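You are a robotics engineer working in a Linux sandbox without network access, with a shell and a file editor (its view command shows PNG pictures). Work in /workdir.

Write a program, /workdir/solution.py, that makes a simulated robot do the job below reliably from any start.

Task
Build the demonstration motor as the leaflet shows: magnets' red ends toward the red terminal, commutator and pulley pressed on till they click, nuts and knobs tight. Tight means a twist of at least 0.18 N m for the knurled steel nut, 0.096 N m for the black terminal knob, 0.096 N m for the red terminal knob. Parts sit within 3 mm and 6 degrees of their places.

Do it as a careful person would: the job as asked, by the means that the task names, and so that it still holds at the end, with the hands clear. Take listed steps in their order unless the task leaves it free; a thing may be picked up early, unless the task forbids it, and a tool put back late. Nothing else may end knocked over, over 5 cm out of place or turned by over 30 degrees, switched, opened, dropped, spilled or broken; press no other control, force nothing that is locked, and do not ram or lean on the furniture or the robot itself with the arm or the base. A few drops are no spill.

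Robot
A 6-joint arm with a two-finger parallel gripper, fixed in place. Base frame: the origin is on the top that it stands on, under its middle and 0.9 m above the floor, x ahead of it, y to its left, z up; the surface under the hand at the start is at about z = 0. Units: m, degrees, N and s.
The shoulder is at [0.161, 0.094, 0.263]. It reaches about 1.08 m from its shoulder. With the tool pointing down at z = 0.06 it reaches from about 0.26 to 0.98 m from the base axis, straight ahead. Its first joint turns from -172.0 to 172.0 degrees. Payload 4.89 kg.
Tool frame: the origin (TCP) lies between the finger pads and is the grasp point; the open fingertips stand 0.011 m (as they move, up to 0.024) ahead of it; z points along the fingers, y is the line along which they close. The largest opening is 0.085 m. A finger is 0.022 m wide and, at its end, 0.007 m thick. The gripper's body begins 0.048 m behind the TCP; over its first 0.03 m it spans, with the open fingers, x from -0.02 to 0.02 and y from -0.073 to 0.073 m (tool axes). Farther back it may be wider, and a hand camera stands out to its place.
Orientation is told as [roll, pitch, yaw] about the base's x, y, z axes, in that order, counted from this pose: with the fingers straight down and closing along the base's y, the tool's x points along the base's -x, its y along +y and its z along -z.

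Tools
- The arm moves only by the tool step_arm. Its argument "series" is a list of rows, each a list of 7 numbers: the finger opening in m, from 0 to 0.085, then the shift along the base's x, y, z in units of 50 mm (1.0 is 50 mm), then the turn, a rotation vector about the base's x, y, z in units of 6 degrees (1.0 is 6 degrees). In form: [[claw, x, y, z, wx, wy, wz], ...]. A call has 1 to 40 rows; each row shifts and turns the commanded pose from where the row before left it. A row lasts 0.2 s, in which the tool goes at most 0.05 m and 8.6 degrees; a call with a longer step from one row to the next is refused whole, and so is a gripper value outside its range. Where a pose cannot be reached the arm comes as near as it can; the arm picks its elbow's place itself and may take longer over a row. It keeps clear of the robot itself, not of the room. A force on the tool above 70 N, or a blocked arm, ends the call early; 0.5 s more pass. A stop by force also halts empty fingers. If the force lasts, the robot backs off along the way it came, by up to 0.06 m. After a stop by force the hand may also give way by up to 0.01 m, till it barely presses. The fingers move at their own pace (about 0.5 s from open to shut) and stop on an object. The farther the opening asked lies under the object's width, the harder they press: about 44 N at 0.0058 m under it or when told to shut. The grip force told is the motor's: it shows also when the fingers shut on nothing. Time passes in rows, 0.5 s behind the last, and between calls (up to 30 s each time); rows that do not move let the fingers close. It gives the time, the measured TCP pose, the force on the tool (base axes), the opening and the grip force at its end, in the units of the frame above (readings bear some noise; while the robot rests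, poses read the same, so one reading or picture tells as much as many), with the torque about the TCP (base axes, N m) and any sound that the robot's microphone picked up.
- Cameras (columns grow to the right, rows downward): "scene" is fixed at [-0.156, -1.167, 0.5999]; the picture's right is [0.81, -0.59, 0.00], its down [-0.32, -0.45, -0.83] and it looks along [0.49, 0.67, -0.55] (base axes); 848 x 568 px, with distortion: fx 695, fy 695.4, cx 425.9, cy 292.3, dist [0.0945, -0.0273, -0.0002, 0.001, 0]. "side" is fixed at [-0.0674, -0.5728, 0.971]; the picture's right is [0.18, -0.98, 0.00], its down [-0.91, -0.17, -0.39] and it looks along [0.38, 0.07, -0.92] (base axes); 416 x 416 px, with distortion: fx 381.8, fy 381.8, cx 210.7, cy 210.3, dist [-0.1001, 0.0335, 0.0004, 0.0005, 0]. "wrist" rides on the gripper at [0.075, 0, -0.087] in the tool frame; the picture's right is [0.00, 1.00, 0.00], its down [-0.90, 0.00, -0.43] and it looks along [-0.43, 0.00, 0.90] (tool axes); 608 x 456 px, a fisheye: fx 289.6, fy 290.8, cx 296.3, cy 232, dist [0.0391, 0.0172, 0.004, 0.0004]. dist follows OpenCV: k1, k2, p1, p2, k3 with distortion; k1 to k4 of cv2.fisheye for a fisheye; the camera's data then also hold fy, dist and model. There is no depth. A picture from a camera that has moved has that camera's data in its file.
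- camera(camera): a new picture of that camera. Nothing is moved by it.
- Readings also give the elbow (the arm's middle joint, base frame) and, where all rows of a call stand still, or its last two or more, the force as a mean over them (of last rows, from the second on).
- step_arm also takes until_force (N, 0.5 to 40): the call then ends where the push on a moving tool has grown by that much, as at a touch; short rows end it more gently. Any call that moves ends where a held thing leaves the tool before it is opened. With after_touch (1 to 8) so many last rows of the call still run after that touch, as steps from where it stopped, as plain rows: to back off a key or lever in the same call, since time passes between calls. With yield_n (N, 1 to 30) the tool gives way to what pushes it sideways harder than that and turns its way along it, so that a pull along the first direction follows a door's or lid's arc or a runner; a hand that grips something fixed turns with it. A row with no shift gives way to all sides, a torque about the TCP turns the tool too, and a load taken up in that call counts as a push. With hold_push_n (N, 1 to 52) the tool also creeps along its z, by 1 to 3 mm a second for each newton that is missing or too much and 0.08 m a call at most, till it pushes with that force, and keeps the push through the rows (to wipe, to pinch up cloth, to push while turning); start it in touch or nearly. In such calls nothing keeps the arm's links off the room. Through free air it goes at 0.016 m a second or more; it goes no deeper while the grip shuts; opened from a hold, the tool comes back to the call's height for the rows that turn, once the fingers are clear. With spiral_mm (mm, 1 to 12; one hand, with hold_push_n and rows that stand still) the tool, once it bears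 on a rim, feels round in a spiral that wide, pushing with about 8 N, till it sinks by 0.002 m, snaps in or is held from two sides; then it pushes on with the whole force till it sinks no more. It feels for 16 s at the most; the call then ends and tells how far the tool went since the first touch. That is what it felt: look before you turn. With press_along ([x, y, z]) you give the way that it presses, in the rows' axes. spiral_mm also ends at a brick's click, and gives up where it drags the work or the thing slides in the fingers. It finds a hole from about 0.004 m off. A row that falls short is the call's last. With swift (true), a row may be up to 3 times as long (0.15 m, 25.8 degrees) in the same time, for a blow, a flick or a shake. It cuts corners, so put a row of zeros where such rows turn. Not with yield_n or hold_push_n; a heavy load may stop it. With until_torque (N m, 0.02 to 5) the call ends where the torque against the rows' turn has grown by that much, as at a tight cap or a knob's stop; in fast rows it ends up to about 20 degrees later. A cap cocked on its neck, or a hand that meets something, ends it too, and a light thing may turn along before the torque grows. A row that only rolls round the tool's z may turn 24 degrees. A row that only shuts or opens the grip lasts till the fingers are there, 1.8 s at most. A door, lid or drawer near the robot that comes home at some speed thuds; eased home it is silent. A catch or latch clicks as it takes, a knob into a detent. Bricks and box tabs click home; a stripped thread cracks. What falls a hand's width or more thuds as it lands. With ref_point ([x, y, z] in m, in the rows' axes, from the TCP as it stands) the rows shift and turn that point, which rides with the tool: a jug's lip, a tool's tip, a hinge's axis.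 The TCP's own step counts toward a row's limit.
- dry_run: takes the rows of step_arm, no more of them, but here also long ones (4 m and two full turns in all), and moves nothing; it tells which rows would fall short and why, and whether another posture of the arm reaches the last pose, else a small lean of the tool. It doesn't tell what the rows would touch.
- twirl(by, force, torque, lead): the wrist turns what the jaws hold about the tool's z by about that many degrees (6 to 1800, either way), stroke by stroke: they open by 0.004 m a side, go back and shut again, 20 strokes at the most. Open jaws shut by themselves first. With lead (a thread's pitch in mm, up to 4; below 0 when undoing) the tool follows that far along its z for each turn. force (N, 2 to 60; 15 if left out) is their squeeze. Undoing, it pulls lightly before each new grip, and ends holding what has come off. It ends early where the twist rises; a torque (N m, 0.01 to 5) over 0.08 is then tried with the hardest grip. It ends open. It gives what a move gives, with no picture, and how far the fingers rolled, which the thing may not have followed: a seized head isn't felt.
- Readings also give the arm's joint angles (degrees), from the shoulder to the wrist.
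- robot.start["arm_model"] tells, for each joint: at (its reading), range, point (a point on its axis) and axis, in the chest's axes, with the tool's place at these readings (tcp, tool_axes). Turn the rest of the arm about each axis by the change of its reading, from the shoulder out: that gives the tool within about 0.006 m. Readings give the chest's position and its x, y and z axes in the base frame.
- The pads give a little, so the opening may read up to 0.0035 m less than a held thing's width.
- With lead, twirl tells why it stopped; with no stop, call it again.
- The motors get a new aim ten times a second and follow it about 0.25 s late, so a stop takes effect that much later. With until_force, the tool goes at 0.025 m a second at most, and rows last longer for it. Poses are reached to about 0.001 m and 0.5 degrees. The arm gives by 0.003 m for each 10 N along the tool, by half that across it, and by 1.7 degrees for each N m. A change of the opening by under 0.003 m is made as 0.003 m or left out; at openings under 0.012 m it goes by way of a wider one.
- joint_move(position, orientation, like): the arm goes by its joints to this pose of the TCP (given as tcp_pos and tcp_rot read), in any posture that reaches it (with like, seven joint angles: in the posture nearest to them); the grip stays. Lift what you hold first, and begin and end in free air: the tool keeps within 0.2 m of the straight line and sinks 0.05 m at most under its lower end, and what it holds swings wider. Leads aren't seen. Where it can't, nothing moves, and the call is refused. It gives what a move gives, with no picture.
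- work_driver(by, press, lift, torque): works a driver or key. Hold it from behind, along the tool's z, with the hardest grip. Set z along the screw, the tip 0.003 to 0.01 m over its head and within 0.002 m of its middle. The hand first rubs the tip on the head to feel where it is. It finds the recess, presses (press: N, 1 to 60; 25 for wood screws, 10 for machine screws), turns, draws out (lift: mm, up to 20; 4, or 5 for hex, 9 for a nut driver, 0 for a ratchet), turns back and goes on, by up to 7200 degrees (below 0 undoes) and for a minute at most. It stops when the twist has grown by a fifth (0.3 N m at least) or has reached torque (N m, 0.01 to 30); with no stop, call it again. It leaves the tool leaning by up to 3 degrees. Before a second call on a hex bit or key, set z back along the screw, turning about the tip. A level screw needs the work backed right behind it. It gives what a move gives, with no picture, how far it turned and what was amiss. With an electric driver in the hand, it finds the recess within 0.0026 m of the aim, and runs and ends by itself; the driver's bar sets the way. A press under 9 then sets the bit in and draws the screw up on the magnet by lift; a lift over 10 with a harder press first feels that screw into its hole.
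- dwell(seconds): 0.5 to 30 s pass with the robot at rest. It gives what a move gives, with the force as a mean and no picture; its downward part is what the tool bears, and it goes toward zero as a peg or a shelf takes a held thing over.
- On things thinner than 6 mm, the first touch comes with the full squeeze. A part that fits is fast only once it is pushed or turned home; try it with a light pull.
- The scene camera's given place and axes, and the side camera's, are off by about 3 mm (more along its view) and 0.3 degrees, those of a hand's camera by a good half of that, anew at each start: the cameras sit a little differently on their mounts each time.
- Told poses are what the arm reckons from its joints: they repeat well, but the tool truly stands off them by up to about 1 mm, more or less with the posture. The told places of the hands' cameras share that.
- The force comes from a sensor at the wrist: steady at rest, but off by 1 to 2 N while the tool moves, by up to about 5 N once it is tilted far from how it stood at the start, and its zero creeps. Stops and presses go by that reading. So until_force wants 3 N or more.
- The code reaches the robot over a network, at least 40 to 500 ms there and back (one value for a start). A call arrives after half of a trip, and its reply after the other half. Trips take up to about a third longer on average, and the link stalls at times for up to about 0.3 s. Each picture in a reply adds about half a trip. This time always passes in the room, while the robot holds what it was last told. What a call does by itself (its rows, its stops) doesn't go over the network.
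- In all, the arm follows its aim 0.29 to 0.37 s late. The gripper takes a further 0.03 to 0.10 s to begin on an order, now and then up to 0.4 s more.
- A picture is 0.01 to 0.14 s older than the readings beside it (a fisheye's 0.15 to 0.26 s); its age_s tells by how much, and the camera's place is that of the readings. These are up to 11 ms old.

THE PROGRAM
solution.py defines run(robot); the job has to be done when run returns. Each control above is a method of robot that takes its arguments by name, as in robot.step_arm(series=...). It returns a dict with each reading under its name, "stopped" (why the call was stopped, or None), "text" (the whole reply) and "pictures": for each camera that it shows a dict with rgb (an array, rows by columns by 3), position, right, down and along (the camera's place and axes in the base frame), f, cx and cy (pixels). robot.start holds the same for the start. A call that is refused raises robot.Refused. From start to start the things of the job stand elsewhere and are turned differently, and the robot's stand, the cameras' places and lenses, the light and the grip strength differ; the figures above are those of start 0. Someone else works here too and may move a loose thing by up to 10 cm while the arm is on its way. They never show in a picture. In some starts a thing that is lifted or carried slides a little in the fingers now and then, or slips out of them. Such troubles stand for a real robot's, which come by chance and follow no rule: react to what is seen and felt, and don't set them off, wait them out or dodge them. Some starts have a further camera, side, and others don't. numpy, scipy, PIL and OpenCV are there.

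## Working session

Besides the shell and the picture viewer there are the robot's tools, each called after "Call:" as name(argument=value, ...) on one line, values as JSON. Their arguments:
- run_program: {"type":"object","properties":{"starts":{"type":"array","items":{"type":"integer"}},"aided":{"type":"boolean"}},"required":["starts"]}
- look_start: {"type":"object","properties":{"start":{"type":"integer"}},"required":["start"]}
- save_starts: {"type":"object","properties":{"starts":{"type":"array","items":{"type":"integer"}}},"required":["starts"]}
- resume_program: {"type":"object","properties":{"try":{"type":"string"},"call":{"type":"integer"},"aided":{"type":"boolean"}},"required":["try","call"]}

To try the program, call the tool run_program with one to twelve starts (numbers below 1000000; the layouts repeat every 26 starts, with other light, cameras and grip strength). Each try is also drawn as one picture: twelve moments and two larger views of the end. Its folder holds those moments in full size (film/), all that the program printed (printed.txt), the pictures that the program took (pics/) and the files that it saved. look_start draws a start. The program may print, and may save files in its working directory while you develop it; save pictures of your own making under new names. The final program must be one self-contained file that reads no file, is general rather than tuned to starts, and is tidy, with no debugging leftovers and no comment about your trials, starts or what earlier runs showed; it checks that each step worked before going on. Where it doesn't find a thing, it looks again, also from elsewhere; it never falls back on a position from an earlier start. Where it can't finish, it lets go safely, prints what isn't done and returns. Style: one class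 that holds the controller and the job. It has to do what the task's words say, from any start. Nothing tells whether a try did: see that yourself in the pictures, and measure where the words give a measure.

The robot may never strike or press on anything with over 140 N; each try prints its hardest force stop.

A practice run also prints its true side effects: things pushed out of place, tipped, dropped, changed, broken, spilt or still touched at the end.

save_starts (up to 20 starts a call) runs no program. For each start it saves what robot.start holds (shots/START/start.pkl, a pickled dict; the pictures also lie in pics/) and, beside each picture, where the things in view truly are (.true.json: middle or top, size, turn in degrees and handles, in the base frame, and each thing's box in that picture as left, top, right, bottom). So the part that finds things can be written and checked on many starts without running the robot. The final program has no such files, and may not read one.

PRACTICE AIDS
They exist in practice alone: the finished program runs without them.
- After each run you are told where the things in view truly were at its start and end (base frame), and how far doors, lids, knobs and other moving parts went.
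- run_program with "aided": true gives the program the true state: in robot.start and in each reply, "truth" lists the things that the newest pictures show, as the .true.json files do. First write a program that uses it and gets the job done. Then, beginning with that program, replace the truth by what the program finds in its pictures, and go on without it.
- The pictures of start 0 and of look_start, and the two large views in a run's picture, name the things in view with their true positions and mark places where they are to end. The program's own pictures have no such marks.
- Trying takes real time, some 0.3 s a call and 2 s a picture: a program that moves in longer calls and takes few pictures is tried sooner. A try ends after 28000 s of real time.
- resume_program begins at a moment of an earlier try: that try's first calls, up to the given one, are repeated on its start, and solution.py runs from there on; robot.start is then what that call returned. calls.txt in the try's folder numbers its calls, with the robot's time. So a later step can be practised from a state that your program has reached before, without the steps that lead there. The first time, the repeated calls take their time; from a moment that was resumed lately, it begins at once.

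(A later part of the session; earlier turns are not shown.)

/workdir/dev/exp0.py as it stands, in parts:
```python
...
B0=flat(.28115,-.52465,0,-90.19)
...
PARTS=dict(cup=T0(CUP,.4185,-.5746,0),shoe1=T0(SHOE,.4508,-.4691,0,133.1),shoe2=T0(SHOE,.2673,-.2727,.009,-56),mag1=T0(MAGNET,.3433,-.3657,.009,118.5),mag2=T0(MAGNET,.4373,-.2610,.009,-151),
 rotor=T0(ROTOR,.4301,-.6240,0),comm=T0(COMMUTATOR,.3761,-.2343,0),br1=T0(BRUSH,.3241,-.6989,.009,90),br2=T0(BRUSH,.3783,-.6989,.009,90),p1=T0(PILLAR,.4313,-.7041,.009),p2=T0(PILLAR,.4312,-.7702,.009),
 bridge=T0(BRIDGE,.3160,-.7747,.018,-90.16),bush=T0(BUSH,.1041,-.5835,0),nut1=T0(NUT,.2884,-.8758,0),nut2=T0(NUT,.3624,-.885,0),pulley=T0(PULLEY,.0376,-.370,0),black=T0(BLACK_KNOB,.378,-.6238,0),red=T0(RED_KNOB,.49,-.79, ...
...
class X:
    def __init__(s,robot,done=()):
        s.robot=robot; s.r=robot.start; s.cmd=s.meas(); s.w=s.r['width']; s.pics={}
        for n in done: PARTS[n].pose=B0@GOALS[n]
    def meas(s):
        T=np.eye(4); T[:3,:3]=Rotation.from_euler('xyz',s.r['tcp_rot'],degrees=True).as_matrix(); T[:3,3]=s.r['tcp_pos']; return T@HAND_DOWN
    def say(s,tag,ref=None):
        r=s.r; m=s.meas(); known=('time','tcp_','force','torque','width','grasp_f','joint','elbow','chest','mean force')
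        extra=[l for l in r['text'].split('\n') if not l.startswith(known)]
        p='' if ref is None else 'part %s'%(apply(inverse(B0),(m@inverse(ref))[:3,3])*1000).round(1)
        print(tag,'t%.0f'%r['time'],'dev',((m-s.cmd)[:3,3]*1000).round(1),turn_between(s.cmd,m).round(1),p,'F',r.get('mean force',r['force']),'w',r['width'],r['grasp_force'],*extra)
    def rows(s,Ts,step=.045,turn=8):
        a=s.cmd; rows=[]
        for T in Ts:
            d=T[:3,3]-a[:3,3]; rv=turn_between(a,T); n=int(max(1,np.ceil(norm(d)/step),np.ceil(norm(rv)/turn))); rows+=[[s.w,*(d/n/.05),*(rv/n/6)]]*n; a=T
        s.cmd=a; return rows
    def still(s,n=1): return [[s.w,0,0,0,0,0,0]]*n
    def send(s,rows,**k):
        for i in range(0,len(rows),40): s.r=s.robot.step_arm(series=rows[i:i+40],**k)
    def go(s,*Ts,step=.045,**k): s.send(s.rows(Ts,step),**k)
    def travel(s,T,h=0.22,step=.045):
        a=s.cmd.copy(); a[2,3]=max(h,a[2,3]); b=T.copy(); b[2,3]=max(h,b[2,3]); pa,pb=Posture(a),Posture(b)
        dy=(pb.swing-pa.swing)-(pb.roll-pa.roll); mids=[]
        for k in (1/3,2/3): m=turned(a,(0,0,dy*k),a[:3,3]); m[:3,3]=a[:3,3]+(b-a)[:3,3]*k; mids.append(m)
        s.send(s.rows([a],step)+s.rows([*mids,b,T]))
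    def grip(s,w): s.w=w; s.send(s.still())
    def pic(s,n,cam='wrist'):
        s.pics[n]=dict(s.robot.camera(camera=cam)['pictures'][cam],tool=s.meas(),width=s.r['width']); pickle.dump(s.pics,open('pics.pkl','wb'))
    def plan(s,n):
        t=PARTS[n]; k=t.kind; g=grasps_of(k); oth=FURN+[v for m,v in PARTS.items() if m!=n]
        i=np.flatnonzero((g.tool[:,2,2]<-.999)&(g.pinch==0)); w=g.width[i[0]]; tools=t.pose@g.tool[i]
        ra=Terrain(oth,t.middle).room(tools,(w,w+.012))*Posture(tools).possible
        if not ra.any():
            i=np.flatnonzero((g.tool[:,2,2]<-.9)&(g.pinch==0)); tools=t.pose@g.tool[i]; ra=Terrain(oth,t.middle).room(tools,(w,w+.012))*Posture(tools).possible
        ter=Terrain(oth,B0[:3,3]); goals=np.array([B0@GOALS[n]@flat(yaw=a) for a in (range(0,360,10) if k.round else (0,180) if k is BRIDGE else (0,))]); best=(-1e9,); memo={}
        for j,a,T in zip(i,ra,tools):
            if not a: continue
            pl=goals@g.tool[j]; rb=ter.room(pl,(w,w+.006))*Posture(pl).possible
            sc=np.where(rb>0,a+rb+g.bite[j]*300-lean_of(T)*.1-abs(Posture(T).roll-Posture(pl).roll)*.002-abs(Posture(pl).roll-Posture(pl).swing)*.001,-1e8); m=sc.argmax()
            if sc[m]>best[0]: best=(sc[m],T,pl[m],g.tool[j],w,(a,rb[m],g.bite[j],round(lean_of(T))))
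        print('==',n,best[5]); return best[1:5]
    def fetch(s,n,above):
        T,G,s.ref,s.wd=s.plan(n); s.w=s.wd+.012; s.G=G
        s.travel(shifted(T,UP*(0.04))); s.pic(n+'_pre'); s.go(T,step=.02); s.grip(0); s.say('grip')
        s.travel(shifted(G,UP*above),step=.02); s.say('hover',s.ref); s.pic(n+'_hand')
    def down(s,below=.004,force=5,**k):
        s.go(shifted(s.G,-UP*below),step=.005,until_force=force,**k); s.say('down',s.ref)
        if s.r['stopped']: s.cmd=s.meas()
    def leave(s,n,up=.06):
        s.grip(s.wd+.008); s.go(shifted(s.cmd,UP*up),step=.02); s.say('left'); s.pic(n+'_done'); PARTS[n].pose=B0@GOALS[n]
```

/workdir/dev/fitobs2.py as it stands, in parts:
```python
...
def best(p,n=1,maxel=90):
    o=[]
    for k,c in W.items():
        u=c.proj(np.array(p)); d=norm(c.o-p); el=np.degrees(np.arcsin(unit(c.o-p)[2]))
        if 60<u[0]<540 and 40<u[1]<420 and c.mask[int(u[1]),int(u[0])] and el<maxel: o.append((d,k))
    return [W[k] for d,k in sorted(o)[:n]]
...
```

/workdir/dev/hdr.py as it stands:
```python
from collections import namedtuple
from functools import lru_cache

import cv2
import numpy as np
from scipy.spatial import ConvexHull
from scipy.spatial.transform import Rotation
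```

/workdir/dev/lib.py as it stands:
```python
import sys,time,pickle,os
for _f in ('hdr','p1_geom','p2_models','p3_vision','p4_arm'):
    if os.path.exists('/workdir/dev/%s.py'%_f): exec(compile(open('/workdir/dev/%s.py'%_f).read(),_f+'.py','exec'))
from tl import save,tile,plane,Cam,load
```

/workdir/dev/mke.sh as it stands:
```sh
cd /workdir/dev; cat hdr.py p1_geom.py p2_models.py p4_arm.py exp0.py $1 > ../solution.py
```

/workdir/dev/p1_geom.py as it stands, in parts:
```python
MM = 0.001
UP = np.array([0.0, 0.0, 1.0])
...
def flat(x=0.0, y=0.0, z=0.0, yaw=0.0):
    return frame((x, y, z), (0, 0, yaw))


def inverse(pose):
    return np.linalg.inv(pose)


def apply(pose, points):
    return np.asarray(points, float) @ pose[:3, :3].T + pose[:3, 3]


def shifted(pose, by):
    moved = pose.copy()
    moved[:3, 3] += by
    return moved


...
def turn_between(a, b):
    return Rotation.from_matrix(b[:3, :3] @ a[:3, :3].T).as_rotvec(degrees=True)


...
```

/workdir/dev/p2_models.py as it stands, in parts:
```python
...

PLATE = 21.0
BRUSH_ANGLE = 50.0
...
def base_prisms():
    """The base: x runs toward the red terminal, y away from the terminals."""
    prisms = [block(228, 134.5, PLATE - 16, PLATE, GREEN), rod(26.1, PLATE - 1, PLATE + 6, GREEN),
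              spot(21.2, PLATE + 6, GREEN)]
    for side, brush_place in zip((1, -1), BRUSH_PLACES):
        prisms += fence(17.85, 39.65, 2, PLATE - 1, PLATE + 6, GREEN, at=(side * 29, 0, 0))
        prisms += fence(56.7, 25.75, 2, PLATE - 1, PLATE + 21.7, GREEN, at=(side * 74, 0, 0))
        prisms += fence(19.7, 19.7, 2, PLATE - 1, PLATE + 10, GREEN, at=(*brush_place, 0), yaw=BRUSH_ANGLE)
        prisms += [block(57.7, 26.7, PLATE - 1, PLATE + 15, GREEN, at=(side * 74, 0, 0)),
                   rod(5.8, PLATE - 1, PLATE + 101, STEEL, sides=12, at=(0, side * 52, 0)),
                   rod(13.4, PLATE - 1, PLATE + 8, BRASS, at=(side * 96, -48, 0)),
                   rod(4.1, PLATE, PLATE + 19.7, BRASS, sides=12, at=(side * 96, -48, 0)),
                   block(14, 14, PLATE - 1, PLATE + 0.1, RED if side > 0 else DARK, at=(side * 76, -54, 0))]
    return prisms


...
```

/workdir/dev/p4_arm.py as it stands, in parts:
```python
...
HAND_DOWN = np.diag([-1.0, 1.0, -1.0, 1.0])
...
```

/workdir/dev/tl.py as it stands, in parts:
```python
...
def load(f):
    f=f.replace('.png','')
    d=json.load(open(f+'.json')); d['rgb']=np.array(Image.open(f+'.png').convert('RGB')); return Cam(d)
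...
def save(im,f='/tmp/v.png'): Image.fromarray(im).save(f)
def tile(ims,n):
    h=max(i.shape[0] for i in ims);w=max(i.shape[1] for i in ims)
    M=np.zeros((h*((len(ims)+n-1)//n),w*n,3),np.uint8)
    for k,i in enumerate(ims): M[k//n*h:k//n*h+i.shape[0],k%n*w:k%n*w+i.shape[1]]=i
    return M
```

Call:
run_program(starts=[0])

```text
start 0: the program ran to its end; ended at 113 s after 55 calls; force stops 0; side effects: none; picture: runs/009_start0/film.png
truly, at the start (base frame, m): bearing cup middle [0.419, -0.575, 0.01], turned 103.0 degrees; wound rotor middle [0.431, -0.624, 0.059], turned 177.0 degrees; pole shoe middle [0.451, -0.469, 0.023], turned 133.0 degrees; bar magnet middle [0.438, -0.261, 0.017], turned -151.0 degrees; brush holder middle [0.379, -0.718, 0.043], turned 90.0 degrees; bridge pillar middle [0.432, -0.704, 0.048], turned -90.0 degrees; pole shoe middle [0.268, -0.273, 0.032], turned -56.0 degrees; bar magnet middle [0.344, -0.366, 0.017], turned 119.0 degrees; brush holder middle [0.325, -0.718, 0.043], turned 90.0 degrees; bridge pillar middle [0.432, -0.77, 0.048], turned -90.0 degrees; bearing bridge middle [0.317, -0.775, 0.022], turned -90.0 degrees; flanged bush middle [0.105, -0.584, 0.009], turned -44.0 degrees; copper commutator middle [0.377, -0.234, 0.008], turned -118.0 degrees; knurled steel nut middle [0.289, -0.876, 0.007], turned -49.0 degrees; black terminal knob middle [0.379, -0.624, 0.009], turned -27.0 degrees; knurled steel nut middle [0.363, -0.885, 0.007], turned -80.0 degrees
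truly, at the end (base frame, m): bearing cup middle [0.282, -0.525, 0.03], turned 92.0 degrees; wound rotor middle [0.431, -0.624, 0.059], turned 177.0 degrees; pole shoe middle [0.282, -0.56, 0.044], turned -90.0 degrees; bar magnet middle [0.438, -0.261, 0.017], turned -151.0 degrees; brush holder middle [0.379, -0.718, 0.043], turned 90.0 degrees; bridge pillar middle [0.432, -0.704, 0.048], turned -90.0 degrees; pole shoe middle [0.268, -0.273, 0.032], turned -53.0 degrees; bar magnet middle [0.344, -0.366, 0.017], turned 119.0 degrees; brush holder middle [0.325, -0.718, 0.043], turned 90.0 degrees; bridge pillar middle [0.432, -0.77, 0.048], turned -90.0 degrees; bearing bridge middle [0.317, -0.775, 0.022], turned -90.0 degrees; flanged bush middle [0.105, -0.584, 0.009], turned -44.0 degrees; copper commutator middle [0.377, -0.234, 0.008], turned -118.0 degrees; knurled steel nut middle [0.289, -0.876, 0.007], turned -49.0 degrees; black terminal knob middle [0.379, -0.624, 0.009], turned -27.0 degrees; knurled steel nut middle [0.363, -0.885, 0.007], turned -80.0 degrees
F [0.0, -0.14, 0.38] w 0.0176 42.9
+3 t19 dev [ 0.  -0.1  2.9] [0. 0. 0.] part [ 0.4  0.  19.7] F [-0.6, 1.9, 7.3] w 0.0176 43.6
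still t21 dev [ 0.1 -0.3  2.9] [-0.1 -0.1 -0. ] part [ 0.6  0.2 19.7] F [-0.49, 1.41, 7.39] w 0.0176 44.0
still t22 dev [ 0.1 -0.5  2.9] [-0.1 -0.1 -0. ] part [ 0.8  0.2 19.7] F [-0.36, 0.87, 7.18] w 0.0176 43.8
left t25 dev [-0.2  0.1 -0.3] [0. 0. 0.]  F [0.2, -0.5, -0.5] w 0.0264 0.2
== shoe1 (np.int64(3), np.int64(2), np.float64(0.011), 0)
grip t41 dev [-0.4  2.3  0. ] [-0.1 -0.1 -0.2]  F [-0.05, 0.25, 0.5] w 0.0361 43.4
hover t48 dev [ 0.2  1.7 -0.5] [ 0.2  0.2 -0.3] part [27.1  0.1 35.5] F [0.2, 0.0, -1.2] w 0.0361 43.7
down t50 dev [ 0.4  1.8 11.1] [ 0.2  0.2 -0.3] part [27.   0.3 26.1] F [-0.7, 0.5, -1.3] w 0.0361 43.8 stopped in row 4: the force on the tool changed by as much as was asked; the commanded pose now lies on the row's line, as far along as the tool got
left t53 dev [-0.3  0.1 -0.2] [0. 0. 0.]  F [-0.1, 0.3, -0.6] w 0.0444 0.0
== shoe2 (np.int64(3), np.int64(2), np.float64(0.011), 0)
grip t64 dev [-1.   0.2 -0.1] [-0.1  0.1  0.2]  F [-0.18, 0.38, 1.04] w 0.0361 43.8
hover t65 dev [-14.6 223.5  45.6] [-5.000e-01  1.000e-01 -1.457e+02] part [-252.4  -15.7   81.6] F [0.1, 0.2, -0.1] w 0.0 35.3 stopped in row 5: the held thing left the tool; the commanded pose is now the measured one
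down t68 dev [-14.6 223.9  45.5] [  -0.5    0.3 -145.6] part [-252.9  -15.7   60.5] F [-0.2, 0.6, -0.4] w 0.0 35.5
left t71 dev [-14.8 224.3  45.6] [-5.000e-01  1.000e-01 -1.457e+02]  F [0.1, 0.7, -0.4] w 0.044 0.1
== mag1 (np.int64(3), np.int64(0), np.float64(0.003), 0)
grip t78 dev [-14.9 224.1  45.5] [-3.000e-01 -1.000e-01 -1.456e+02]  F [-0.14, 0.16, 0.01] w 0.0 34.9
hover t86 dev [-15.8 224.   45.6] [   0.5    0.2 -145.6] part [-150.1  -16.4   96.6] F [0.1, 0.0, 0.2] w 0.0 33.6
down t88 dev [-15.7 223.8  45.4] [   0.5    0.  -145.7] part [-149.9  -16.2   75.4] F [-0.3, -0.3, -0.1] w 0.0 34.4
left t91 dev [-15.6 224.3  45.7] [   0.5    0.  -145.7]  F [-0.2, -0.2, -0.7] w 0.0299 0.0
== mag2 (np.int64(3), np.int64(0), np.float64(0.003), 0)
grip t102 dev [-66.1 118.5 184.3] [ -0.1   0.3 -72. ]  F [-0.14, 0.2, -0.23] w 0.0 35.3
hover t107 dev [-65.5 118.1 184.8] [  0.    0.2 -71.7] part [-191.9  -66.   235.8] F [-0.4, 0.0, 0.0] w 0.0 35.8
down t109 dev [-65.2 118.6 185.1] [ -0.    0.1 -71.7] part [-192.4  -65.7  215.1] F [-0.3, 0.6, -0.3] w 0.0 35.3
left t112 dev [-65.3 118.9 184.8] [ -0.    0.1 -71.7]  F [0.1, 0.0, -0.5] w 0.0299 0.1
```

```bash
cd /workdir; head -8 runs/009_start0/printed.txt; cd dev; python - <<'E'
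from lib import *
P=pickle.load(open('/workdir/runs/009_start0/pics.pkl','rb'))
save(tile([P[k]['rgb'] for k in ('cup_pre','cup_hand','cup_done','shoe1_hand','shoe1_done','shoe2_pre')],3))
E
```

```text
== cup (np.int64(2), np.int64(3), np.float64(0.005), 0)
grip t9 dev [-0.3 -0.1 -0.2] [ 0.1 -0.   0.1]  F [-0.09, -0.31, 0.51] w 0.0176 43.8
hover t14 dev [-0.4 -0.5  0.4] [0.1 0.  0.2] part [ 0.4 -0.4 36.4] F [-0.6, -0.4, 0.0] w 0.0176 43.7
down t17 dev [ 0.  -0.4  4.8] [0.1 0.  0.2] part [ 0.3  0.  19.8] F [0.0, -0.3, 0.8] w 0.0176 43.6 stopped in row 5: the force on the tool changed by as much as was asked; the commanded pose now lies on the row's line, as far along as the tool got
still t18 dev [0. 0. 0.] [0. 0. 0.] part [ 0.3  0.  19.8] F [0.0, -0.14, 0.38] w 0.0176 42.9
+3 t19 dev [ 0.  -0.1  2.9] [0. 0. 0.] part [ 0.4  0.  19.7] F [-0.6, 1.9, 7.3] w 0.0176 43.6
still t21 dev [ 0.1 -0.3  2.9] [-0.1 -0.1 -0. ] part [ 0.6  0.2 19.7] F [-0.49, 1.41, 7.39] w 0.0176 44.0
still t22 dev [ 0.1 -0.5  2.9] [-0.1 -0.1 -0. ] part [ 0.8  0.2 19.7] F [-0.36, 0.87, 7.18] w 0.0176 43.8
```

View /tmp/v.png

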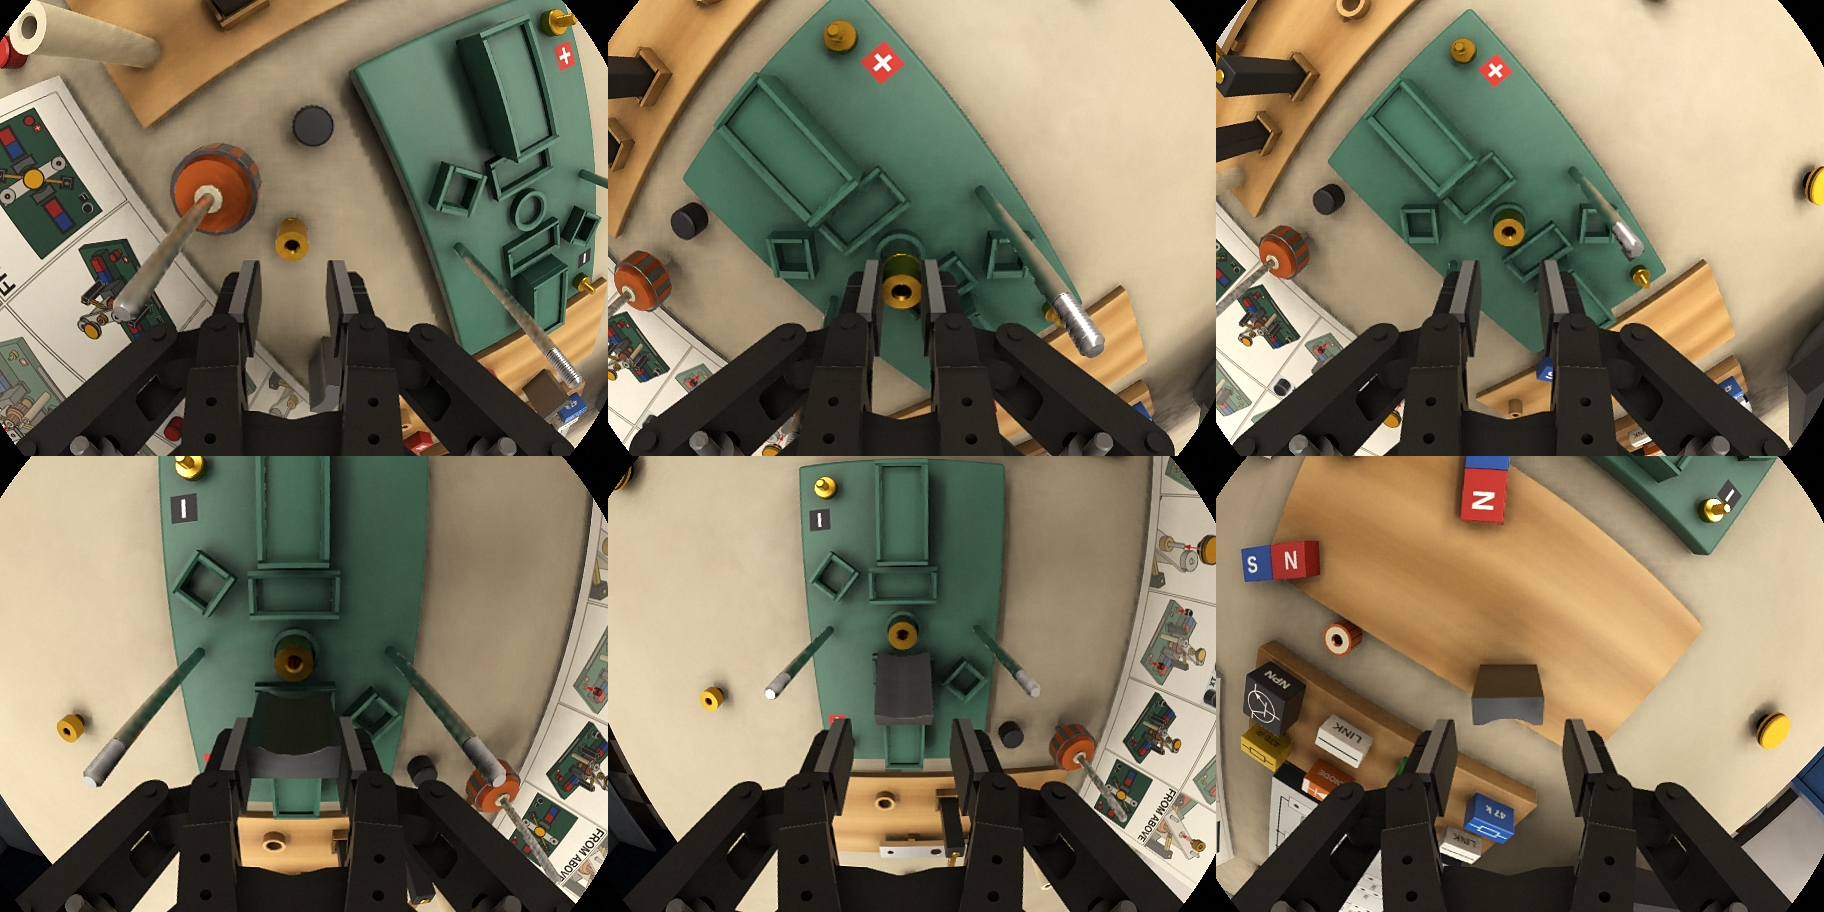

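```bash
cd /workdir/dev; cat > e2.py <<'E'
def run(robot):
    x=X(robot); rng=np.random.default_rng(1); out=[]
    def d(): return np.r_[(x.meas()-x.cmd)[:3,3]*1000,turn_between(x.cmd,x.meas())].round(1)
    for k in range(10):
        T=flat(rng.uniform(.25,.4),rng.uniform(-.65,-.35),rng.uniform(.2,.25),rng.uniform(-130,0))@HAND_DOWN
        x.send(x.rows([T])+x.still(2*(k%2))); a=d(); x.send(x.still(1)); b=d(); x.go(shifted(x.cmd,-UP*.01),step=.005); c=d()
        e=-c[:3]*MM; keep=x.cmd; x.go(shifted(x.cmd,e)); x.cmd=keep; f=d(); x.cmd=shifted(keep,e)
        print(k,a,b[:3],c[:3],'corr',f[:3])
E
sh mke.sh e2.py
```

```text
(no output)
```

Call:
run_program(starts=[0])

```text
start 0: the program crashed; ended at 0 s after 1 calls; force stops 0; side effects: none; picture: runs/010_start0/film.png
truly, at the start (base frame, m): bearing cup middle [0.419, -0.575, 0.01], turned 103.0 degrees; wound rotor middle [0.431, -0.624, 0.059], turned 177.0 degrees; pole shoe middle [0.451, -0.469, 0.023], turned 133.0 degrees; bar magnet middle [0.438, -0.261, 0.017], turned -151.0 degrees; brush holder middle [0.379, -0.718, 0.043], turned 90.0 degrees; bridge pillar middle [0.432, -0.704, 0.048], turned -90.0 degrees; pole shoe middle [0.268, -0.273, 0.032], turned -56.0 degrees; bar magnet middle [0.344, -0.366, 0.017], turned 119.0 degrees; brush holder middle [0.325, -0.718, 0.043], turned 90.0 degrees; bridge pillar middle [0.432, -0.77, 0.048], turned -90.0 degrees; bearing bridge middle [0.317, -0.775, 0.022], turned -90.0 degrees; flanged bush middle [0.105, -0.584, 0.009], turned -44.0 degrees; copper commutator middle [0.377, -0.234, 0.008], turned -118.0 degrees; knurled steel nut middle [0.289, -0.876, 0.007], turned -49.0 degrees; black terminal knob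 middle [0.379, -0.624, 0.009], turned -27.0 degrees; knurled steel nut middle [0.363, -0.885, 0.007], turned -80.0 degrees
truly, at the end (base frame, m): bearing cup middle [0.419, -0.575, 0.01], turned 103.0 degrees; wound rotor middle [0.431, -0.624, 0.059], turned 177.0 degrees; pole shoe middle [0.451, -0.469, 0.023], turned 133.0 degrees; bar magnet middle [0.438, -0.261, 0.017], turned -151.0 degrees; brush holder middle [0.379, -0.718, 0.043], turned 90.0 degrees; bridge pillar middle [0.432, -0.704, 0.048], turned -90.0 degrees; pole shoe middle [0.268, -0.273, 0.032], turned -56.0 degrees; bar magnet middle [0.344, -0.366, 0.017], turned 119.0 degrees; brush holder middle [0.325, -0.718, 0.043], turned 90.0 degrees; bridge pillar middle [0.432, -0.77, 0.048], turned -90.0 degrees; bearing bridge middle [0.317, -0.775, 0.022], turned -90.0 degrees; flanged bush middle [0.105, -0.584, 0.009], turned -44.0 degrees; copper commutator middle [0.377, -0.234, 0.008], turned -118.0 degrees; knurled steel nut middle [0.289, -0.876, 0.007], turned -49.0 degrees; black terminal knob middle [0.379, -0.624, 0.009], turned -27.0 degrees; knurled steel nut middle [0.363, -0.885, 0.007], turned -80.0 degrees
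Traceback (most recent call last):
  File "solution.py", line 542, in run
    x.send(x.rows([T])+x.still(2*(k%2))); a=d(); x.send(x.still(1)); b=d(); x.go(shifted(x.cmd,-UP*.01),step=.005); c=d()
    ~~~~~~^^^^^^^^^^^^^^^^^^^^^^^^^^^^^^
  File "solution.py", line 505, in send
    for i in range(0,len(rows),40): s.r=s.robot.step_arm(series=rows[i:i+40],**k)
                                        ~~~~~~~~~~~~~~~~^^^^^^^^^^^^^^^^^^^^^^^^^
Refused: 0.0851 is not a number from 0 to 0.085
```

```bash
cd /workdir/dev; sed -i "s/s.w=s.r\['width'\]; s.pics/s.w=min(.085,s.r['width']) if s.r['grasp_force']<5 else 0; s.pics/" exp0.py; sh mke.sh e2.py
```

```text
(no output)
```

Call:
run_program(starts=[0])

```text
start 0: the program ran to its end; ended at 66 s after 40 calls; force stops 0; side effects: none; picture: runs/011_start0/film.png
truly, at the start (base frame, m): bearing cup middle [0.419, -0.575, 0.01], turned 103.0 degrees; wound rotor middle [0.431, -0.624, 0.059], turned 177.0 degrees; pole shoe middle [0.451, -0.469, 0.023], turned 133.0 degrees; bar magnet middle [0.438, -0.261, 0.017], turned -151.0 degrees; brush holder middle [0.379, -0.718, 0.043], turned 90.0 degrees; bridge pillar middle [0.432, -0.704, 0.048], turned -90.0 degrees; pole shoe middle [0.268, -0.273, 0.032], turned -56.0 degrees; bar magnet middle [0.344, -0.366, 0.017], turned 119.0 degrees; brush holder middle [0.325, -0.718, 0.043], turned 90.0 degrees; bridge pillar middle [0.432, -0.77, 0.048], turned -90.0 degrees; bearing bridge middle [0.317, -0.775, 0.022], turned -90.0 degrees; flanged bush middle [0.105, -0.584, 0.009], turned -44.0 degrees; copper commutator middle [0.377, -0.234, 0.008], turned -118.0 degrees; knurled steel nut middle [0.289, -0.876, 0.007], turned -49.0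 degrees; black terminal knob middle [0.379, -0.624, 0.009], turned -27.0 degrees; knurled steel nut middle [0.363, -0.885, 0.007], turned -80.0 degrees
truly, at the end (base frame, m): bearing cup middle [0.419, -0.575, 0.01], turned 103.0 degrees; wound rotor middle [0.431, -0.624, 0.059], turned 177.0 degrees; pole shoe middle [0.451, -0.469, 0.023], turned 133.0 degrees; bar magnet middle [0.438, -0.261, 0.017], turned -151.0 degrees; brush holder middle [0.379, -0.718, 0.043], turned 90.0 degrees; bridge pillar middle [0.432, -0.704, 0.048], turned -90.0 degrees; pole shoe middle [0.268, -0.273, 0.032], turned -56.0 degrees; bar magnet middle [0.344, -0.366, 0.017], turned 119.0 degrees; brush holder middle [0.325, -0.718, 0.043], turned 90.0 degrees; bridge pillar middle [0.432, -0.77, 0.048], turned -90.0 degrees; bearing bridge middle [0.317, -0.775, 0.022], turned -90.0 degrees; flanged bush middle [0.105, -0.584, 0.009], turned -44.0 degrees; copper commutator middle [0.377, -0.234, 0.008], turned -118.0 degrees; knurled steel nut middle [0.289, -0.876, 0.007], turned -49.0 degrees; black terminal knob middle [0.379, -0.624, 0.009], turned -27.0 degrees; knurled steel nut middle [0.363, -0.885, 0.007], turned -80.0 degrees
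0 [-0.7  0.1 -0.1  0.1  0.1  0.1] [-0.7 -0.  -0.1] [-0.4  0.2 -0.4] corr [ 0.1 -0.6 -0.2]
1 [-0.6  0.2  0.1  0.1  0.2  0. ] [-0.5  0.2  0.1] [-0.6  0.2 -0.1] corr [-0.6  0.1  0.1]
2 [-0.3  0.7 -0.1  0.1  0.1  0.1] [-0.4  0.8 -0.1] [-0.4  0.6  0.1] corr [-0.4  0.5  0.3]
3 [-0.9  0.7 -0.2  0.   0.  -0.1] [-0.9  0.6 -0.2] [-0.6  0.2  0.2] corr [ 0.2 -0.3  0.3]
4 [-0.6 -0.   0.4 -0.  -0.1  0.2] [-0.5  0.3  0.4] [-0.6  0.2  0.1] corr [-0.6  0.2  0.3]
5 [ 0.3 -0.1 -0.1 -0.1  0.2 -0.2] [ 0.2 -0.1  0. ] [-0.2 -0.   0.4] corr [-0.2 -0.1  0.4]
6 [ 0.1 -0.3  0.4  0.   0.2  0.1] [ 0.1 -0.3  0.4] [ 0.3 -0.1  0.6] corr [-0.  -0.1 -0.5]
7 [-0.5 -0.1  0.3  0.   0.   0.3] [-0.5 -0.2  0.3] [-0.2 -0.1  0.5] corr [-0.4 -0.1 -0.4]
8 [-0.8  0.4 -0.2 -0.   0.3  0.3] [-0.8  0.4 -0.1] [-0.7  0.7  0.7] corr [-0.1 -0.3 -0.6]
9 [-1.1  0.6  0.4 -0.1 -0.1 -0.1] [-1.   0.6  0.4] [-1.5  0.2  0.6] corr [ 0.9 -0.3 -0.7]
```

```bash
cd /workdir/dev; sed -i 's/^PLATE = 21.0/PLATE = 20.0/; s/block(57.7, 26.7, PLATE - 1, PLATE + 15,/block(57.7, 26.7, PLATE - 1, PLATE + 18,/' p2_models.py
python - <<'E'
s=open('exp0.py').read()
s=s.replace("P+.015","P+.018")
s=s.replace("        for i in range(0,len(rows),40): s.r=s.robot.step_arm(series=rows[i:i+40],**k)","""        for i in range(0,len(rows),40):
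            s.r=s.robot.step_arm(series=rows[i:i+40],**k)
            if s.r['stopped']: break
        s.aim=s.cmd; s.cmd=s.meas()""")
s=s.replace("((m-s.cmd)[:3,3]*1000).round(1),turn_between(s.cmd,m).round(1),","")
s=s.replace("'dev',","").replace("*extra)","*[e.replace('the force on the tool changed by as much as was asked; the commanded pose now lies on the row\\'s line, as far along as the tool got','touch') for e in extra])")
s=s.replace("print('==',n,best[5])","print('==',n,[float(v) for v in best[5]])")
a=s.index("    def fetch"); b=s.index("    def leave")
s=s[:a]+'''    def fetch(s,n,above):
        T,G,s.ref,s.wd=s.plan(n); s.G=G
        for k in range(3):
            s.w=s.wd+.012; s.travel(shifted(T,UP*(0.04)),h=.22 if k==0 else 0); s.pic(n+'_pre'); s.go(T,step=.02); s.grip(0); s.ref=inverse(PARTS[n].pose)@s.meas(); s.ref[:3,3]-=s.ref[:3,1]*(s.ref[:2,3]@s.ref[:2,1])*(s.ref[2,2]<-.99)
            s.G=G@inverse(T)@PARTS[n].pose@s.ref
            s.travel(shifted(s.G,UP*above),step=.02)
            if not s.r['stopped']: break
            s.say('LOST')
        s.pic(n+'_hand'); s.say('hover',s.ref)
    def down(s,below=.004,force=5,**k):
        s.go(shifted(s.G,-UP*below),step=.005,until_force=force,**k); s.say('down',s.ref)
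    def gap(s): return (s.meas()-s.G)[2,3]
    def spiral(s,push=10,mm=4): s.send(s.still(3),hold_push_n=push,spiral_mm=mm,press_along=[0,0,-1]); s.say('spiral',s.ref)
'''+s[b:]
s=s.replace("s.say('left'); ","")
open('exp0.py','w').write(s)
E
cat > e1.py <<'E'
def run(robot):
    x=X(robot)
    for n,above in (('cup',.015),('shoe1',.015),('shoe2',.015),('mag1',.015),('mag2',.015),('rotor',.025)):
        x.fetch(n,above)
        if n=='shoe1': x.G=shifted(x.G,(0,.0025,0)); x.go(shifted(x.G,UP*.01))
        x.down(.008)
        if x.gap()>.003: x.spiral()
        x.leave(n)
    x.pic('scene','scene')
E
sh mke.sh e1.py
```

```text
(no output)
```

Call:
run_program(starts=[0])

```text
start 0: the program ran to its end; ended at 172 s after 66 calls; force stops 0; side effects: none; picture: runs/012_start0/film.png
truly, at the start (base frame, m): bearing cup middle [0.419, -0.575, 0.01], turned 103.0 degrees; wound rotor middle [0.431, -0.624, 0.059], turned 177.0 degrees; pole shoe middle [0.451, -0.469, 0.023], turned 133.0 degrees; bar magnet middle [0.438, -0.261, 0.017], turned -151.0 degrees; brush holder middle [0.379, -0.718, 0.043], turned 90.0 degrees; bridge pillar middle [0.432, -0.704, 0.048], turned -90.0 degrees; pole shoe middle [0.268, -0.273, 0.032], turned -56.0 degrees; bar magnet middle [0.344, -0.366, 0.017], turned 119.0 degrees; brush holder middle [0.325, -0.718, 0.043], turned 90.0 degrees; bridge pillar middle [0.432, -0.77, 0.048], turned -90.0 degrees; bearing bridge middle [0.317, -0.775, 0.022], turned -90.0 degrees; flanged bush middle [0.105, -0.584, 0.009], turned -44.0 degrees; copper commutator middle [0.377, -0.234, 0.008], turned -118.0 degrees; knurled steel nut middle [0.289, -0.876, 0.007], turned -49.0 degrees; black terminal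 knob middle [0.379, -0.624, 0.009], turned -27.0 degrees; knurled steel nut middle [0.363, -0.885, 0.007], turned -80.0 degrees
truly, at the end (base frame, m): bearing cup middle [0.282, -0.525, 0.03], turned 92.0 degrees; wound rotor middle [0.282, -0.525, 0.083], turned 167.0 degrees; pole shoe middle [0.282, -0.56, 0.044], turned -90.0 degrees; bar magnet middle [0.282, -0.45, 0.046], turned -90.0 degrees; brush holder middle [0.379, -0.718, 0.043], turned 90.0 degrees; bridge pillar middle [0.432, -0.704, 0.048], turned -90.0 degrees; pole shoe middle [0.282, -0.495, 0.043], turned 90.0 degrees; bar magnet middle [0.282, -0.612, 0.048], turned -89.0 degrees; brush holder middle [0.325, -0.718, 0.043], turned 90.0 degrees; bridge pillar middle [0.432, -0.77, 0.048], turned -90.0 degrees; bearing bridge middle [0.317, -0.775, 0.022], turned -90.0 degrees; flanged bush middle [0.105, -0.584, 0.009], turned -44.0 degrees; copper commutator middle [0.377, -0.234, 0.008], turned -118.0 degrees; knurled steel nut middle [0.289, -0.876, 0.007], turned -49.0 degrees; black terminal knob middle [0.379, -0.624, 0.009], turned -27.0 degrees; knurled steel nut middle [0.363, -0.885, 0.007], turned -80.0 degrees
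== cup [2.0, 3.0, 0.005, 0.0]
hover t14 part [ 0.4 -0.1 35.4] F [-0.6, -0.2, -0.2] w 0.0176 43.8
down t16 part [-0.1  0.2 20. ] F [-0.3, -0.2, 1.0] w 0.0176 43.9 stopped in row 5: touch
== shoe1 [3.0, 2.0, 0.011, 0.0]
hover t42 part [28.   0.5 35.1] F [-0.2, 0.2, -1.6] w 0.0361 44.0
down t44 part [26.7  0.1 29.7] F [-0.2, -0.4, 0.1] w 0.0361 44.1 stopped in row 2: touch
spiral t62 part [29.2  1.5 29.9] F [-0.08, 0.29, 6.29] w 0.0361 43.7 the tool went since the first touch: [0.0014, -0.0018, 0.0]
== shoe2 [3.0, 2.0, 0.011, 0.0]
hover t84 part [-30.6  -0.5  34.6] F [-0.2, -0.2, -1.3] w 0.0361 43.8
down t86 part [-29.1  -0.1  24.9] F [0.1, 0.2, -1.8] w 0.0361 43.2 stopped in row 4: touch
spiral t93 part [-29.4   0.7  20.1] F [0.14, 0.2, 5.76] w 0.0361 43.8 the tool went since the first touch: [0.001, -0.0002, -0.0042] stopped in row 3: it sank and bears again, or is held from two sides; the commanded pose is now the measured one
== mag1 [3.0, 0.0, 0.003, 0.0]
hover t112 part [77.1 -0.5 59.2] F [0.5, -5.5, 12.5] w 0.022 44.1
down t114 part [77.3 -0.7 56.7] F [0.4, -0.2, -1.5] w 0.022 44.0 stopped in row 3: touch
spiral t128 part [83.1  3.9 49.1] F [-0.33, -2.54, 6.54] w 0.022 43.5 the tool went since the first touch: [0.0042, -0.0068, -0.0045] stopped in row 3: it sank and bears again, or is held from two sides; the commanded pose is now the measured one
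== mag2 [3.0, 3.0, 0.005, 0.0]
hover t144 part [-74.1   0.3  52.1] F [-0.6, -0.1, -1.5] w 0.022 43.6
down t146 part [-74.2   0.2  37.8] F [-0.5, 0.1, 0.4] w 0.022 43.8 stopped in row 5: touch
== rotor [3.0, 3.0, 0.011, 0.0]
hover t165 part [ 0.4 -0.3 48.3] F [-0.3, 0.0, -2.5] w 0.0059 42.7
down t168 part [ 0.3  0.2 23.9] F [-0.2, 0.1, -1.9] w 0.0059 42.9 stopped in row 7: touch
```

```bash
cd /workdir/dev; python - <<'E'
from lib import *
P=pickle.load(open('/workdir/runs/012_start0/pics.pkl','rb')); Q=pickle.load(open('/workdir/runs/009_start0/pics.pkl','rb'))
def c(d): return cv2.resize((255*(d['rgb'][140:400,170:430]/255.)**.7).astype(np.uint8),(420,420),interpolation=cv2.INTER_CUBIC)
save(tile([c(Q['shoe1_hand'])]+[c(P[k]) for k in ('shoe1_hand','shoe1_done','shoe2_hand','mag2_hand','mag2_done','rotor_hand','rotor_done')],4))
E
```

```text
(no output)
```

View /tmp/v.png

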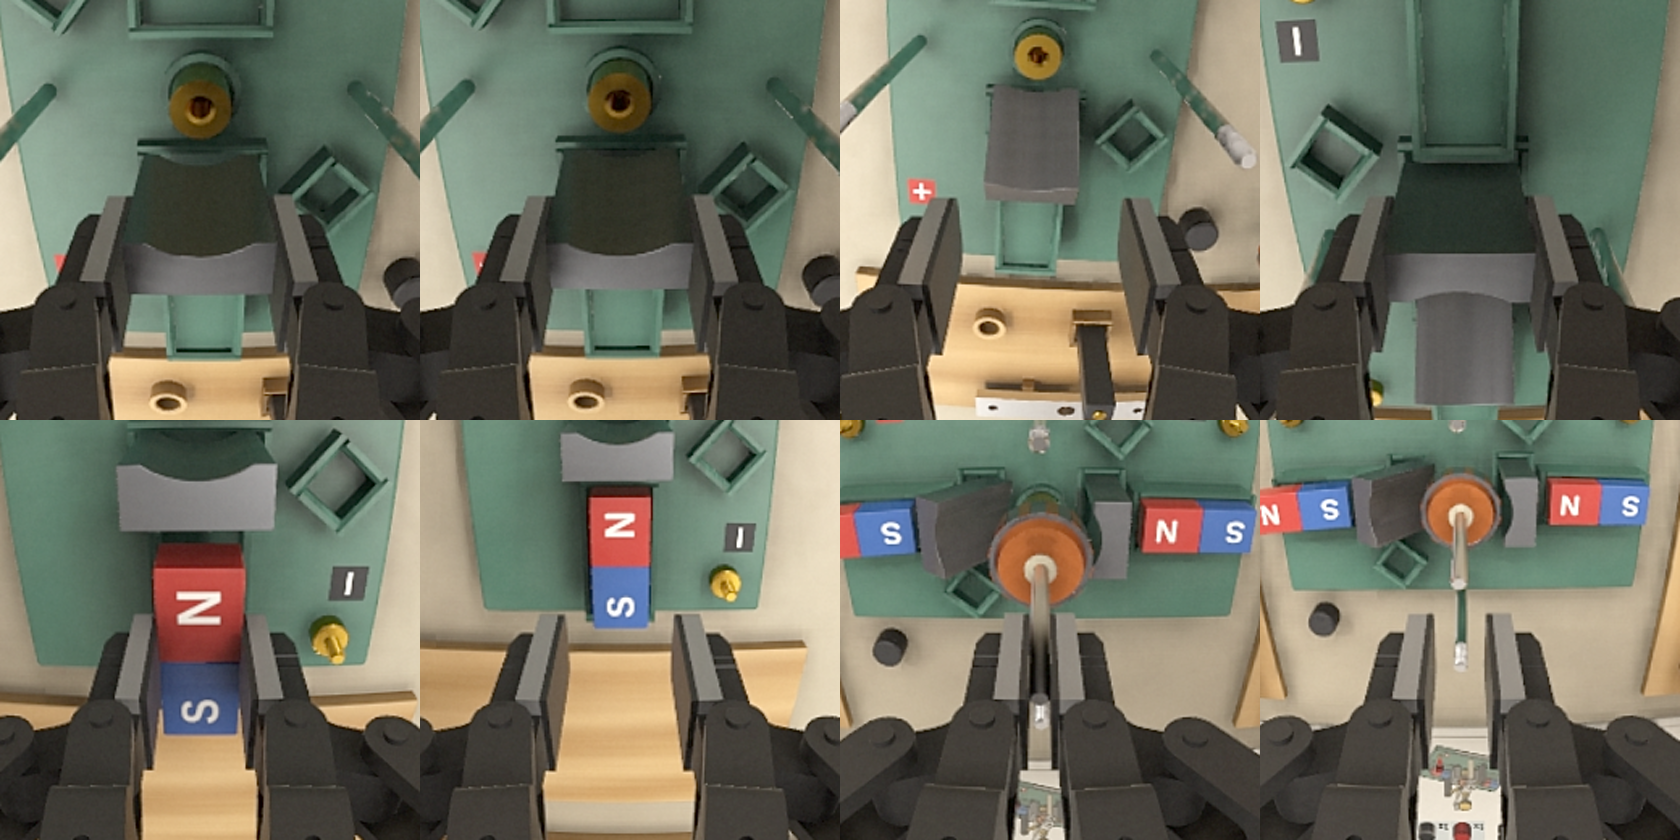

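```bash
cd /workdir; sed -n 11,22p runs/012_start0/calls.txt | tr '\n' ';'; cd dev; cat > e2.py <<'E'
def run(robot):
    x=X(robot,['cup']); x.say('at'); x.pic('a'); x.pic('s','scene')
    x.go(shifted(x.cmd,UP*.03)); x.pic('b')
    rng=np.random.default_rng(0); T=flat(.15,-.5,.075,-60)@HAND_DOWN
    x.travel(T,h=.2)
    for k in range(14):
        x.go(shifted(T,UP*.02+np.r_[rng.uniform(-.05,.05,2),0]),shifted(T,UP*.01+np.r_[rng.uniform(-.05,.05,2),0]),T,step=.02); x.say(k); x.pic('c%d'%k)
        if x.r['width']<.02: break
E
sh mke.sh e2.py
```

```text
11 29.4 s step_arm;12 30.7 s step_arm;13 31.1 s camera;14 32.6 s step_arm;15 34.5 s step_arm;16 41.6 s step_arm;17 41.9 s camera;18 43.1 s step_arm;19 44.5 s step_arm;20 62.0 s step_arm;21 64.2 s step_arm;22 65.7 s step_arm;
```

Call:
resume_program(try="012_start0", call=19)

```text
start 0: the program ran to its end; ended at 95 s after 33 calls; force stops 0; side effects: motor shoe0 is still touched; picture: runs/013_start0/film.png
truly, at the start (base frame, m): bearing cup middle [0.419, -0.575, 0.01], turned 103.0 degrees; wound rotor middle [0.431, -0.624, 0.059], turned 177.0 degrees; pole shoe middle [0.451, -0.469, 0.023], turned 133.0 degrees; bar magnet middle [0.438, -0.261, 0.017], turned -151.0 degrees; brush holder middle [0.379, -0.718, 0.043], turned 90.0 degrees; bridge pillar middle [0.432, -0.704, 0.048], turned -90.0 degrees; pole shoe middle [0.268, -0.273, 0.032], turned -56.0 degrees; bar magnet middle [0.344, -0.366, 0.017], turned 119.0 degrees; brush holder middle [0.325, -0.718, 0.043], turned 90.0 degrees; bridge pillar middle [0.432, -0.77, 0.048], turned -90.0 degrees; bearing bridge middle [0.317, -0.775, 0.022], turned -90.0 degrees; flanged bush middle [0.105, -0.584, 0.009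], turned -44.0 degrees; copper commutator middle [0.377, -0.234, 0.008], turned -118.0 degrees; knurled steel nut middle [0.289, -0.876, 0.007], turned -49.0 degrees; black terminal knob middle [0.379, -0.624, 0.009], turned -27.0 degrees; knurled steel nut middle [0.363, -0.885, 0.007], turned -80.0 degrees
truly, at the end (base frame, m): bearing cup middle [0.284, -0.53, 0.03], turned 94.0 degrees; wound rotor middle [0.431, -0.624, 0.059], turned 177.0 degrees; pole shoe middle [0.15, -0.499, 0.048], turned -60.0 degrees; bar magnet middle [0.438, -0.261, 0.017], turned -151.0 degrees; brush holder middle [0.379, -0.718, 0.043], turned 90.0 degrees; bridge pillar middle [0.432, -0.704, 0.048], turned -90.0 degrees; pole shoe middle [0.268, -0.273, 0.032], turned -56.0 degrees; bar magnet middle [0.344, -0.366, 0.017], turned 119.0 degrees; brush holder middle [0.325, -0.718, 0.043], turned 90.0 degrees; bridge pillar middle [0.432, -0.77, 0.048], turned -90.0 degrees; bearing bridge middle [0.317, -0.775, 0.022], turned -90.0 degrees; flanged bush middle [0.105, -0.584, 0.009], turned -44.0 degrees; copper commutator middle [0.377, -0.234, 0.008], turned -118.0 degrees; knurled steel nut middle [0.289, -0.876, 0.007], turned -49.0 degrees; black terminal knob middle [0.379, -0.624, 0.009], turned -27.0 degrees; knurled steel nut middle [0.363, -0.885, 0.007], turned -80.0 degrees
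at t44  F [-0.2, -0.4, 0.1] w 0.0361 43.6 stopped in row 2: touch
0 t53  F [-0.8, -0.2, -2.2] w 0.0361 43.2
1 t56  F [-0.5, 0.6, -1.6] w 0.0361 43.9
2 t60  F [0.0, 0.3, -2.3] w 0.0361 43.8
3 t63  F [0.0, 0.2, -2.0] w 0.0361 43.1
4 t66  F [0.3, -0.2, -1.7] w 0.0361 43.9
5 t70  F [0.0, -0.6, -1.1] w 0.0361 43.5
6 t73  F [-0.2, 0.5, -2.1] w 0.0361 44.4
7 t76  F [-0.1, -0.5, -1.9] w 0.0361 44.1
8 t79  F [-1.1, -0.6, -1.5] w 0.0361 43.5
9 t82  F [-0.9, -0.2, -1.9] w 0.0361 43.7
10 t85  F [0.2, -0.1, -1.5] w 0.0361 44.1
11 t87  F [-0.2, 0.2, -1.5] w 0.0361 43.8
12 t91  F [-0.1, -0.8, -2.0] w 0.0361 44.0
13 t94  F [-0.4, -0.1, -2.1] w 0.0361 43.1
```

```bash
cd /workdir/dev; python - <<'E'
from lib import *
P=pickle.load(open('/workdir/runs/013_start0/pics.pkl','rb')); Q=pickle.load(open('/workdir/runs/012_start0/pics.pkl','rb'))
def c(d): return cv2.resize((255*(d['rgb'][190:350,215:375]/255.)**.7).astype(np.uint8),(320,320),interpolation=cv2.INTER_CUBIC)
s=cv2.resize((255*(P['s']['rgb'][260:380,370:490]/255.)**.7).astype(np.uint8),(320,320),interpolation=cv2.INTER_CUBIC)
save(tile([c(Q['shoe1_hand']),s]+[c(P[k]) for k in ('a','b','c0','c3','c6','c9','c11','c13')],5))
E
```

```text
(no output)
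```

View /tmp/v.png

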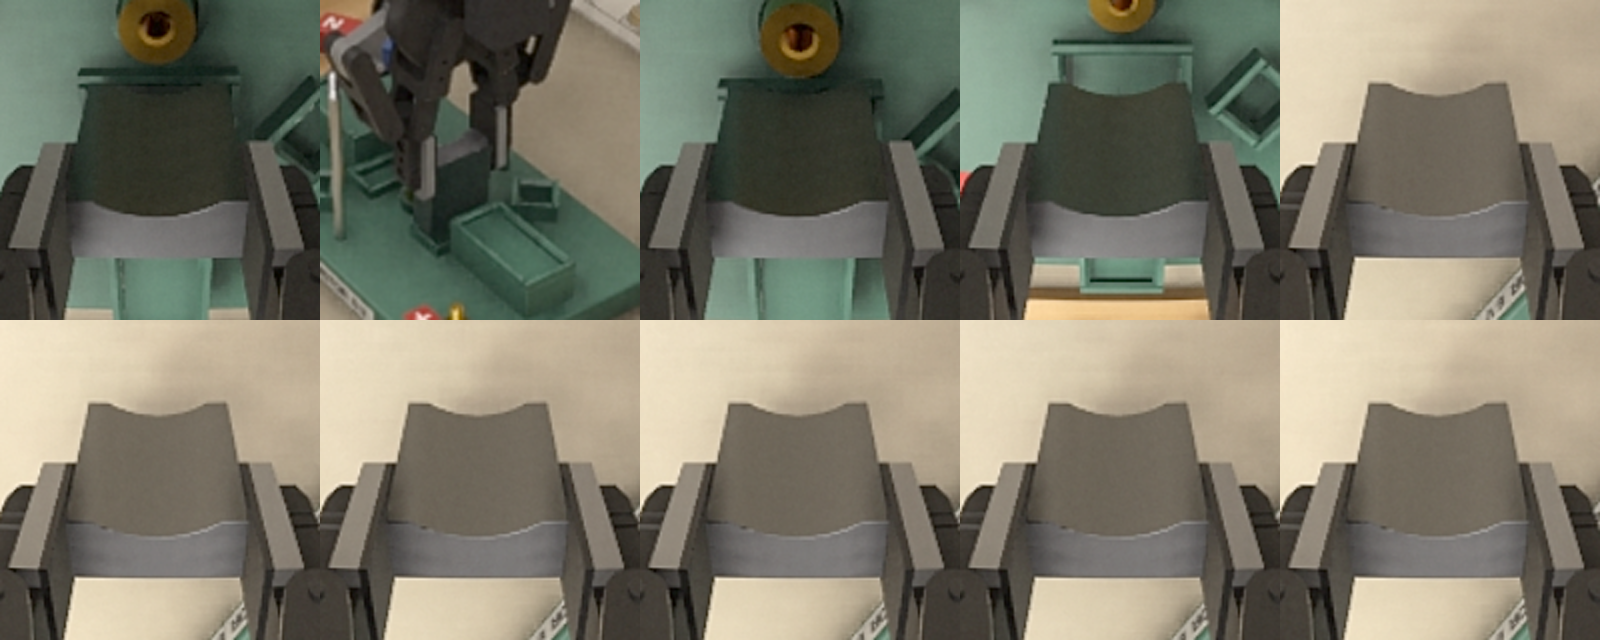

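```bash
cd /workdir/dev; cat > e2.py <<'E'
def run(robot):
    x=X(robot,['cup']); x.ref=inverse(B0@flat(.0267,.0001,.0297))@x.meas(); G=B0@flat(0,0,0)@x.ref
    for a,b in [(26.7,0),(27.5,0),(28.3,0),(29,0),(30,0),(31,0),(32,0),(29,1.5),(29,3),(29,-1.5),(29,-3)]:
        x.go(shifted(x.cmd,UP*.012),B0@flat(a*MM,b*MM,.035)@x.ref,step=.01); t0=np.array(x.r['torque'])
        x.go(shifted(x.cmd,-UP*.02),step=.005,until_force=5); x.send(x.rows([shifted(x.cmd,-UP*.003)])+x.still(2))
        print(a,b,(apply(inverse(B0),(x.meas()@inverse(x.ref))[:3,3])*1000).round(1),x.r['mean force'],(x.r['torque']-t0).round(2))
    x.go(shifted(x.cmd,UP*.02))
E
sh mke.sh e2.py
```

```text
(no output)
```

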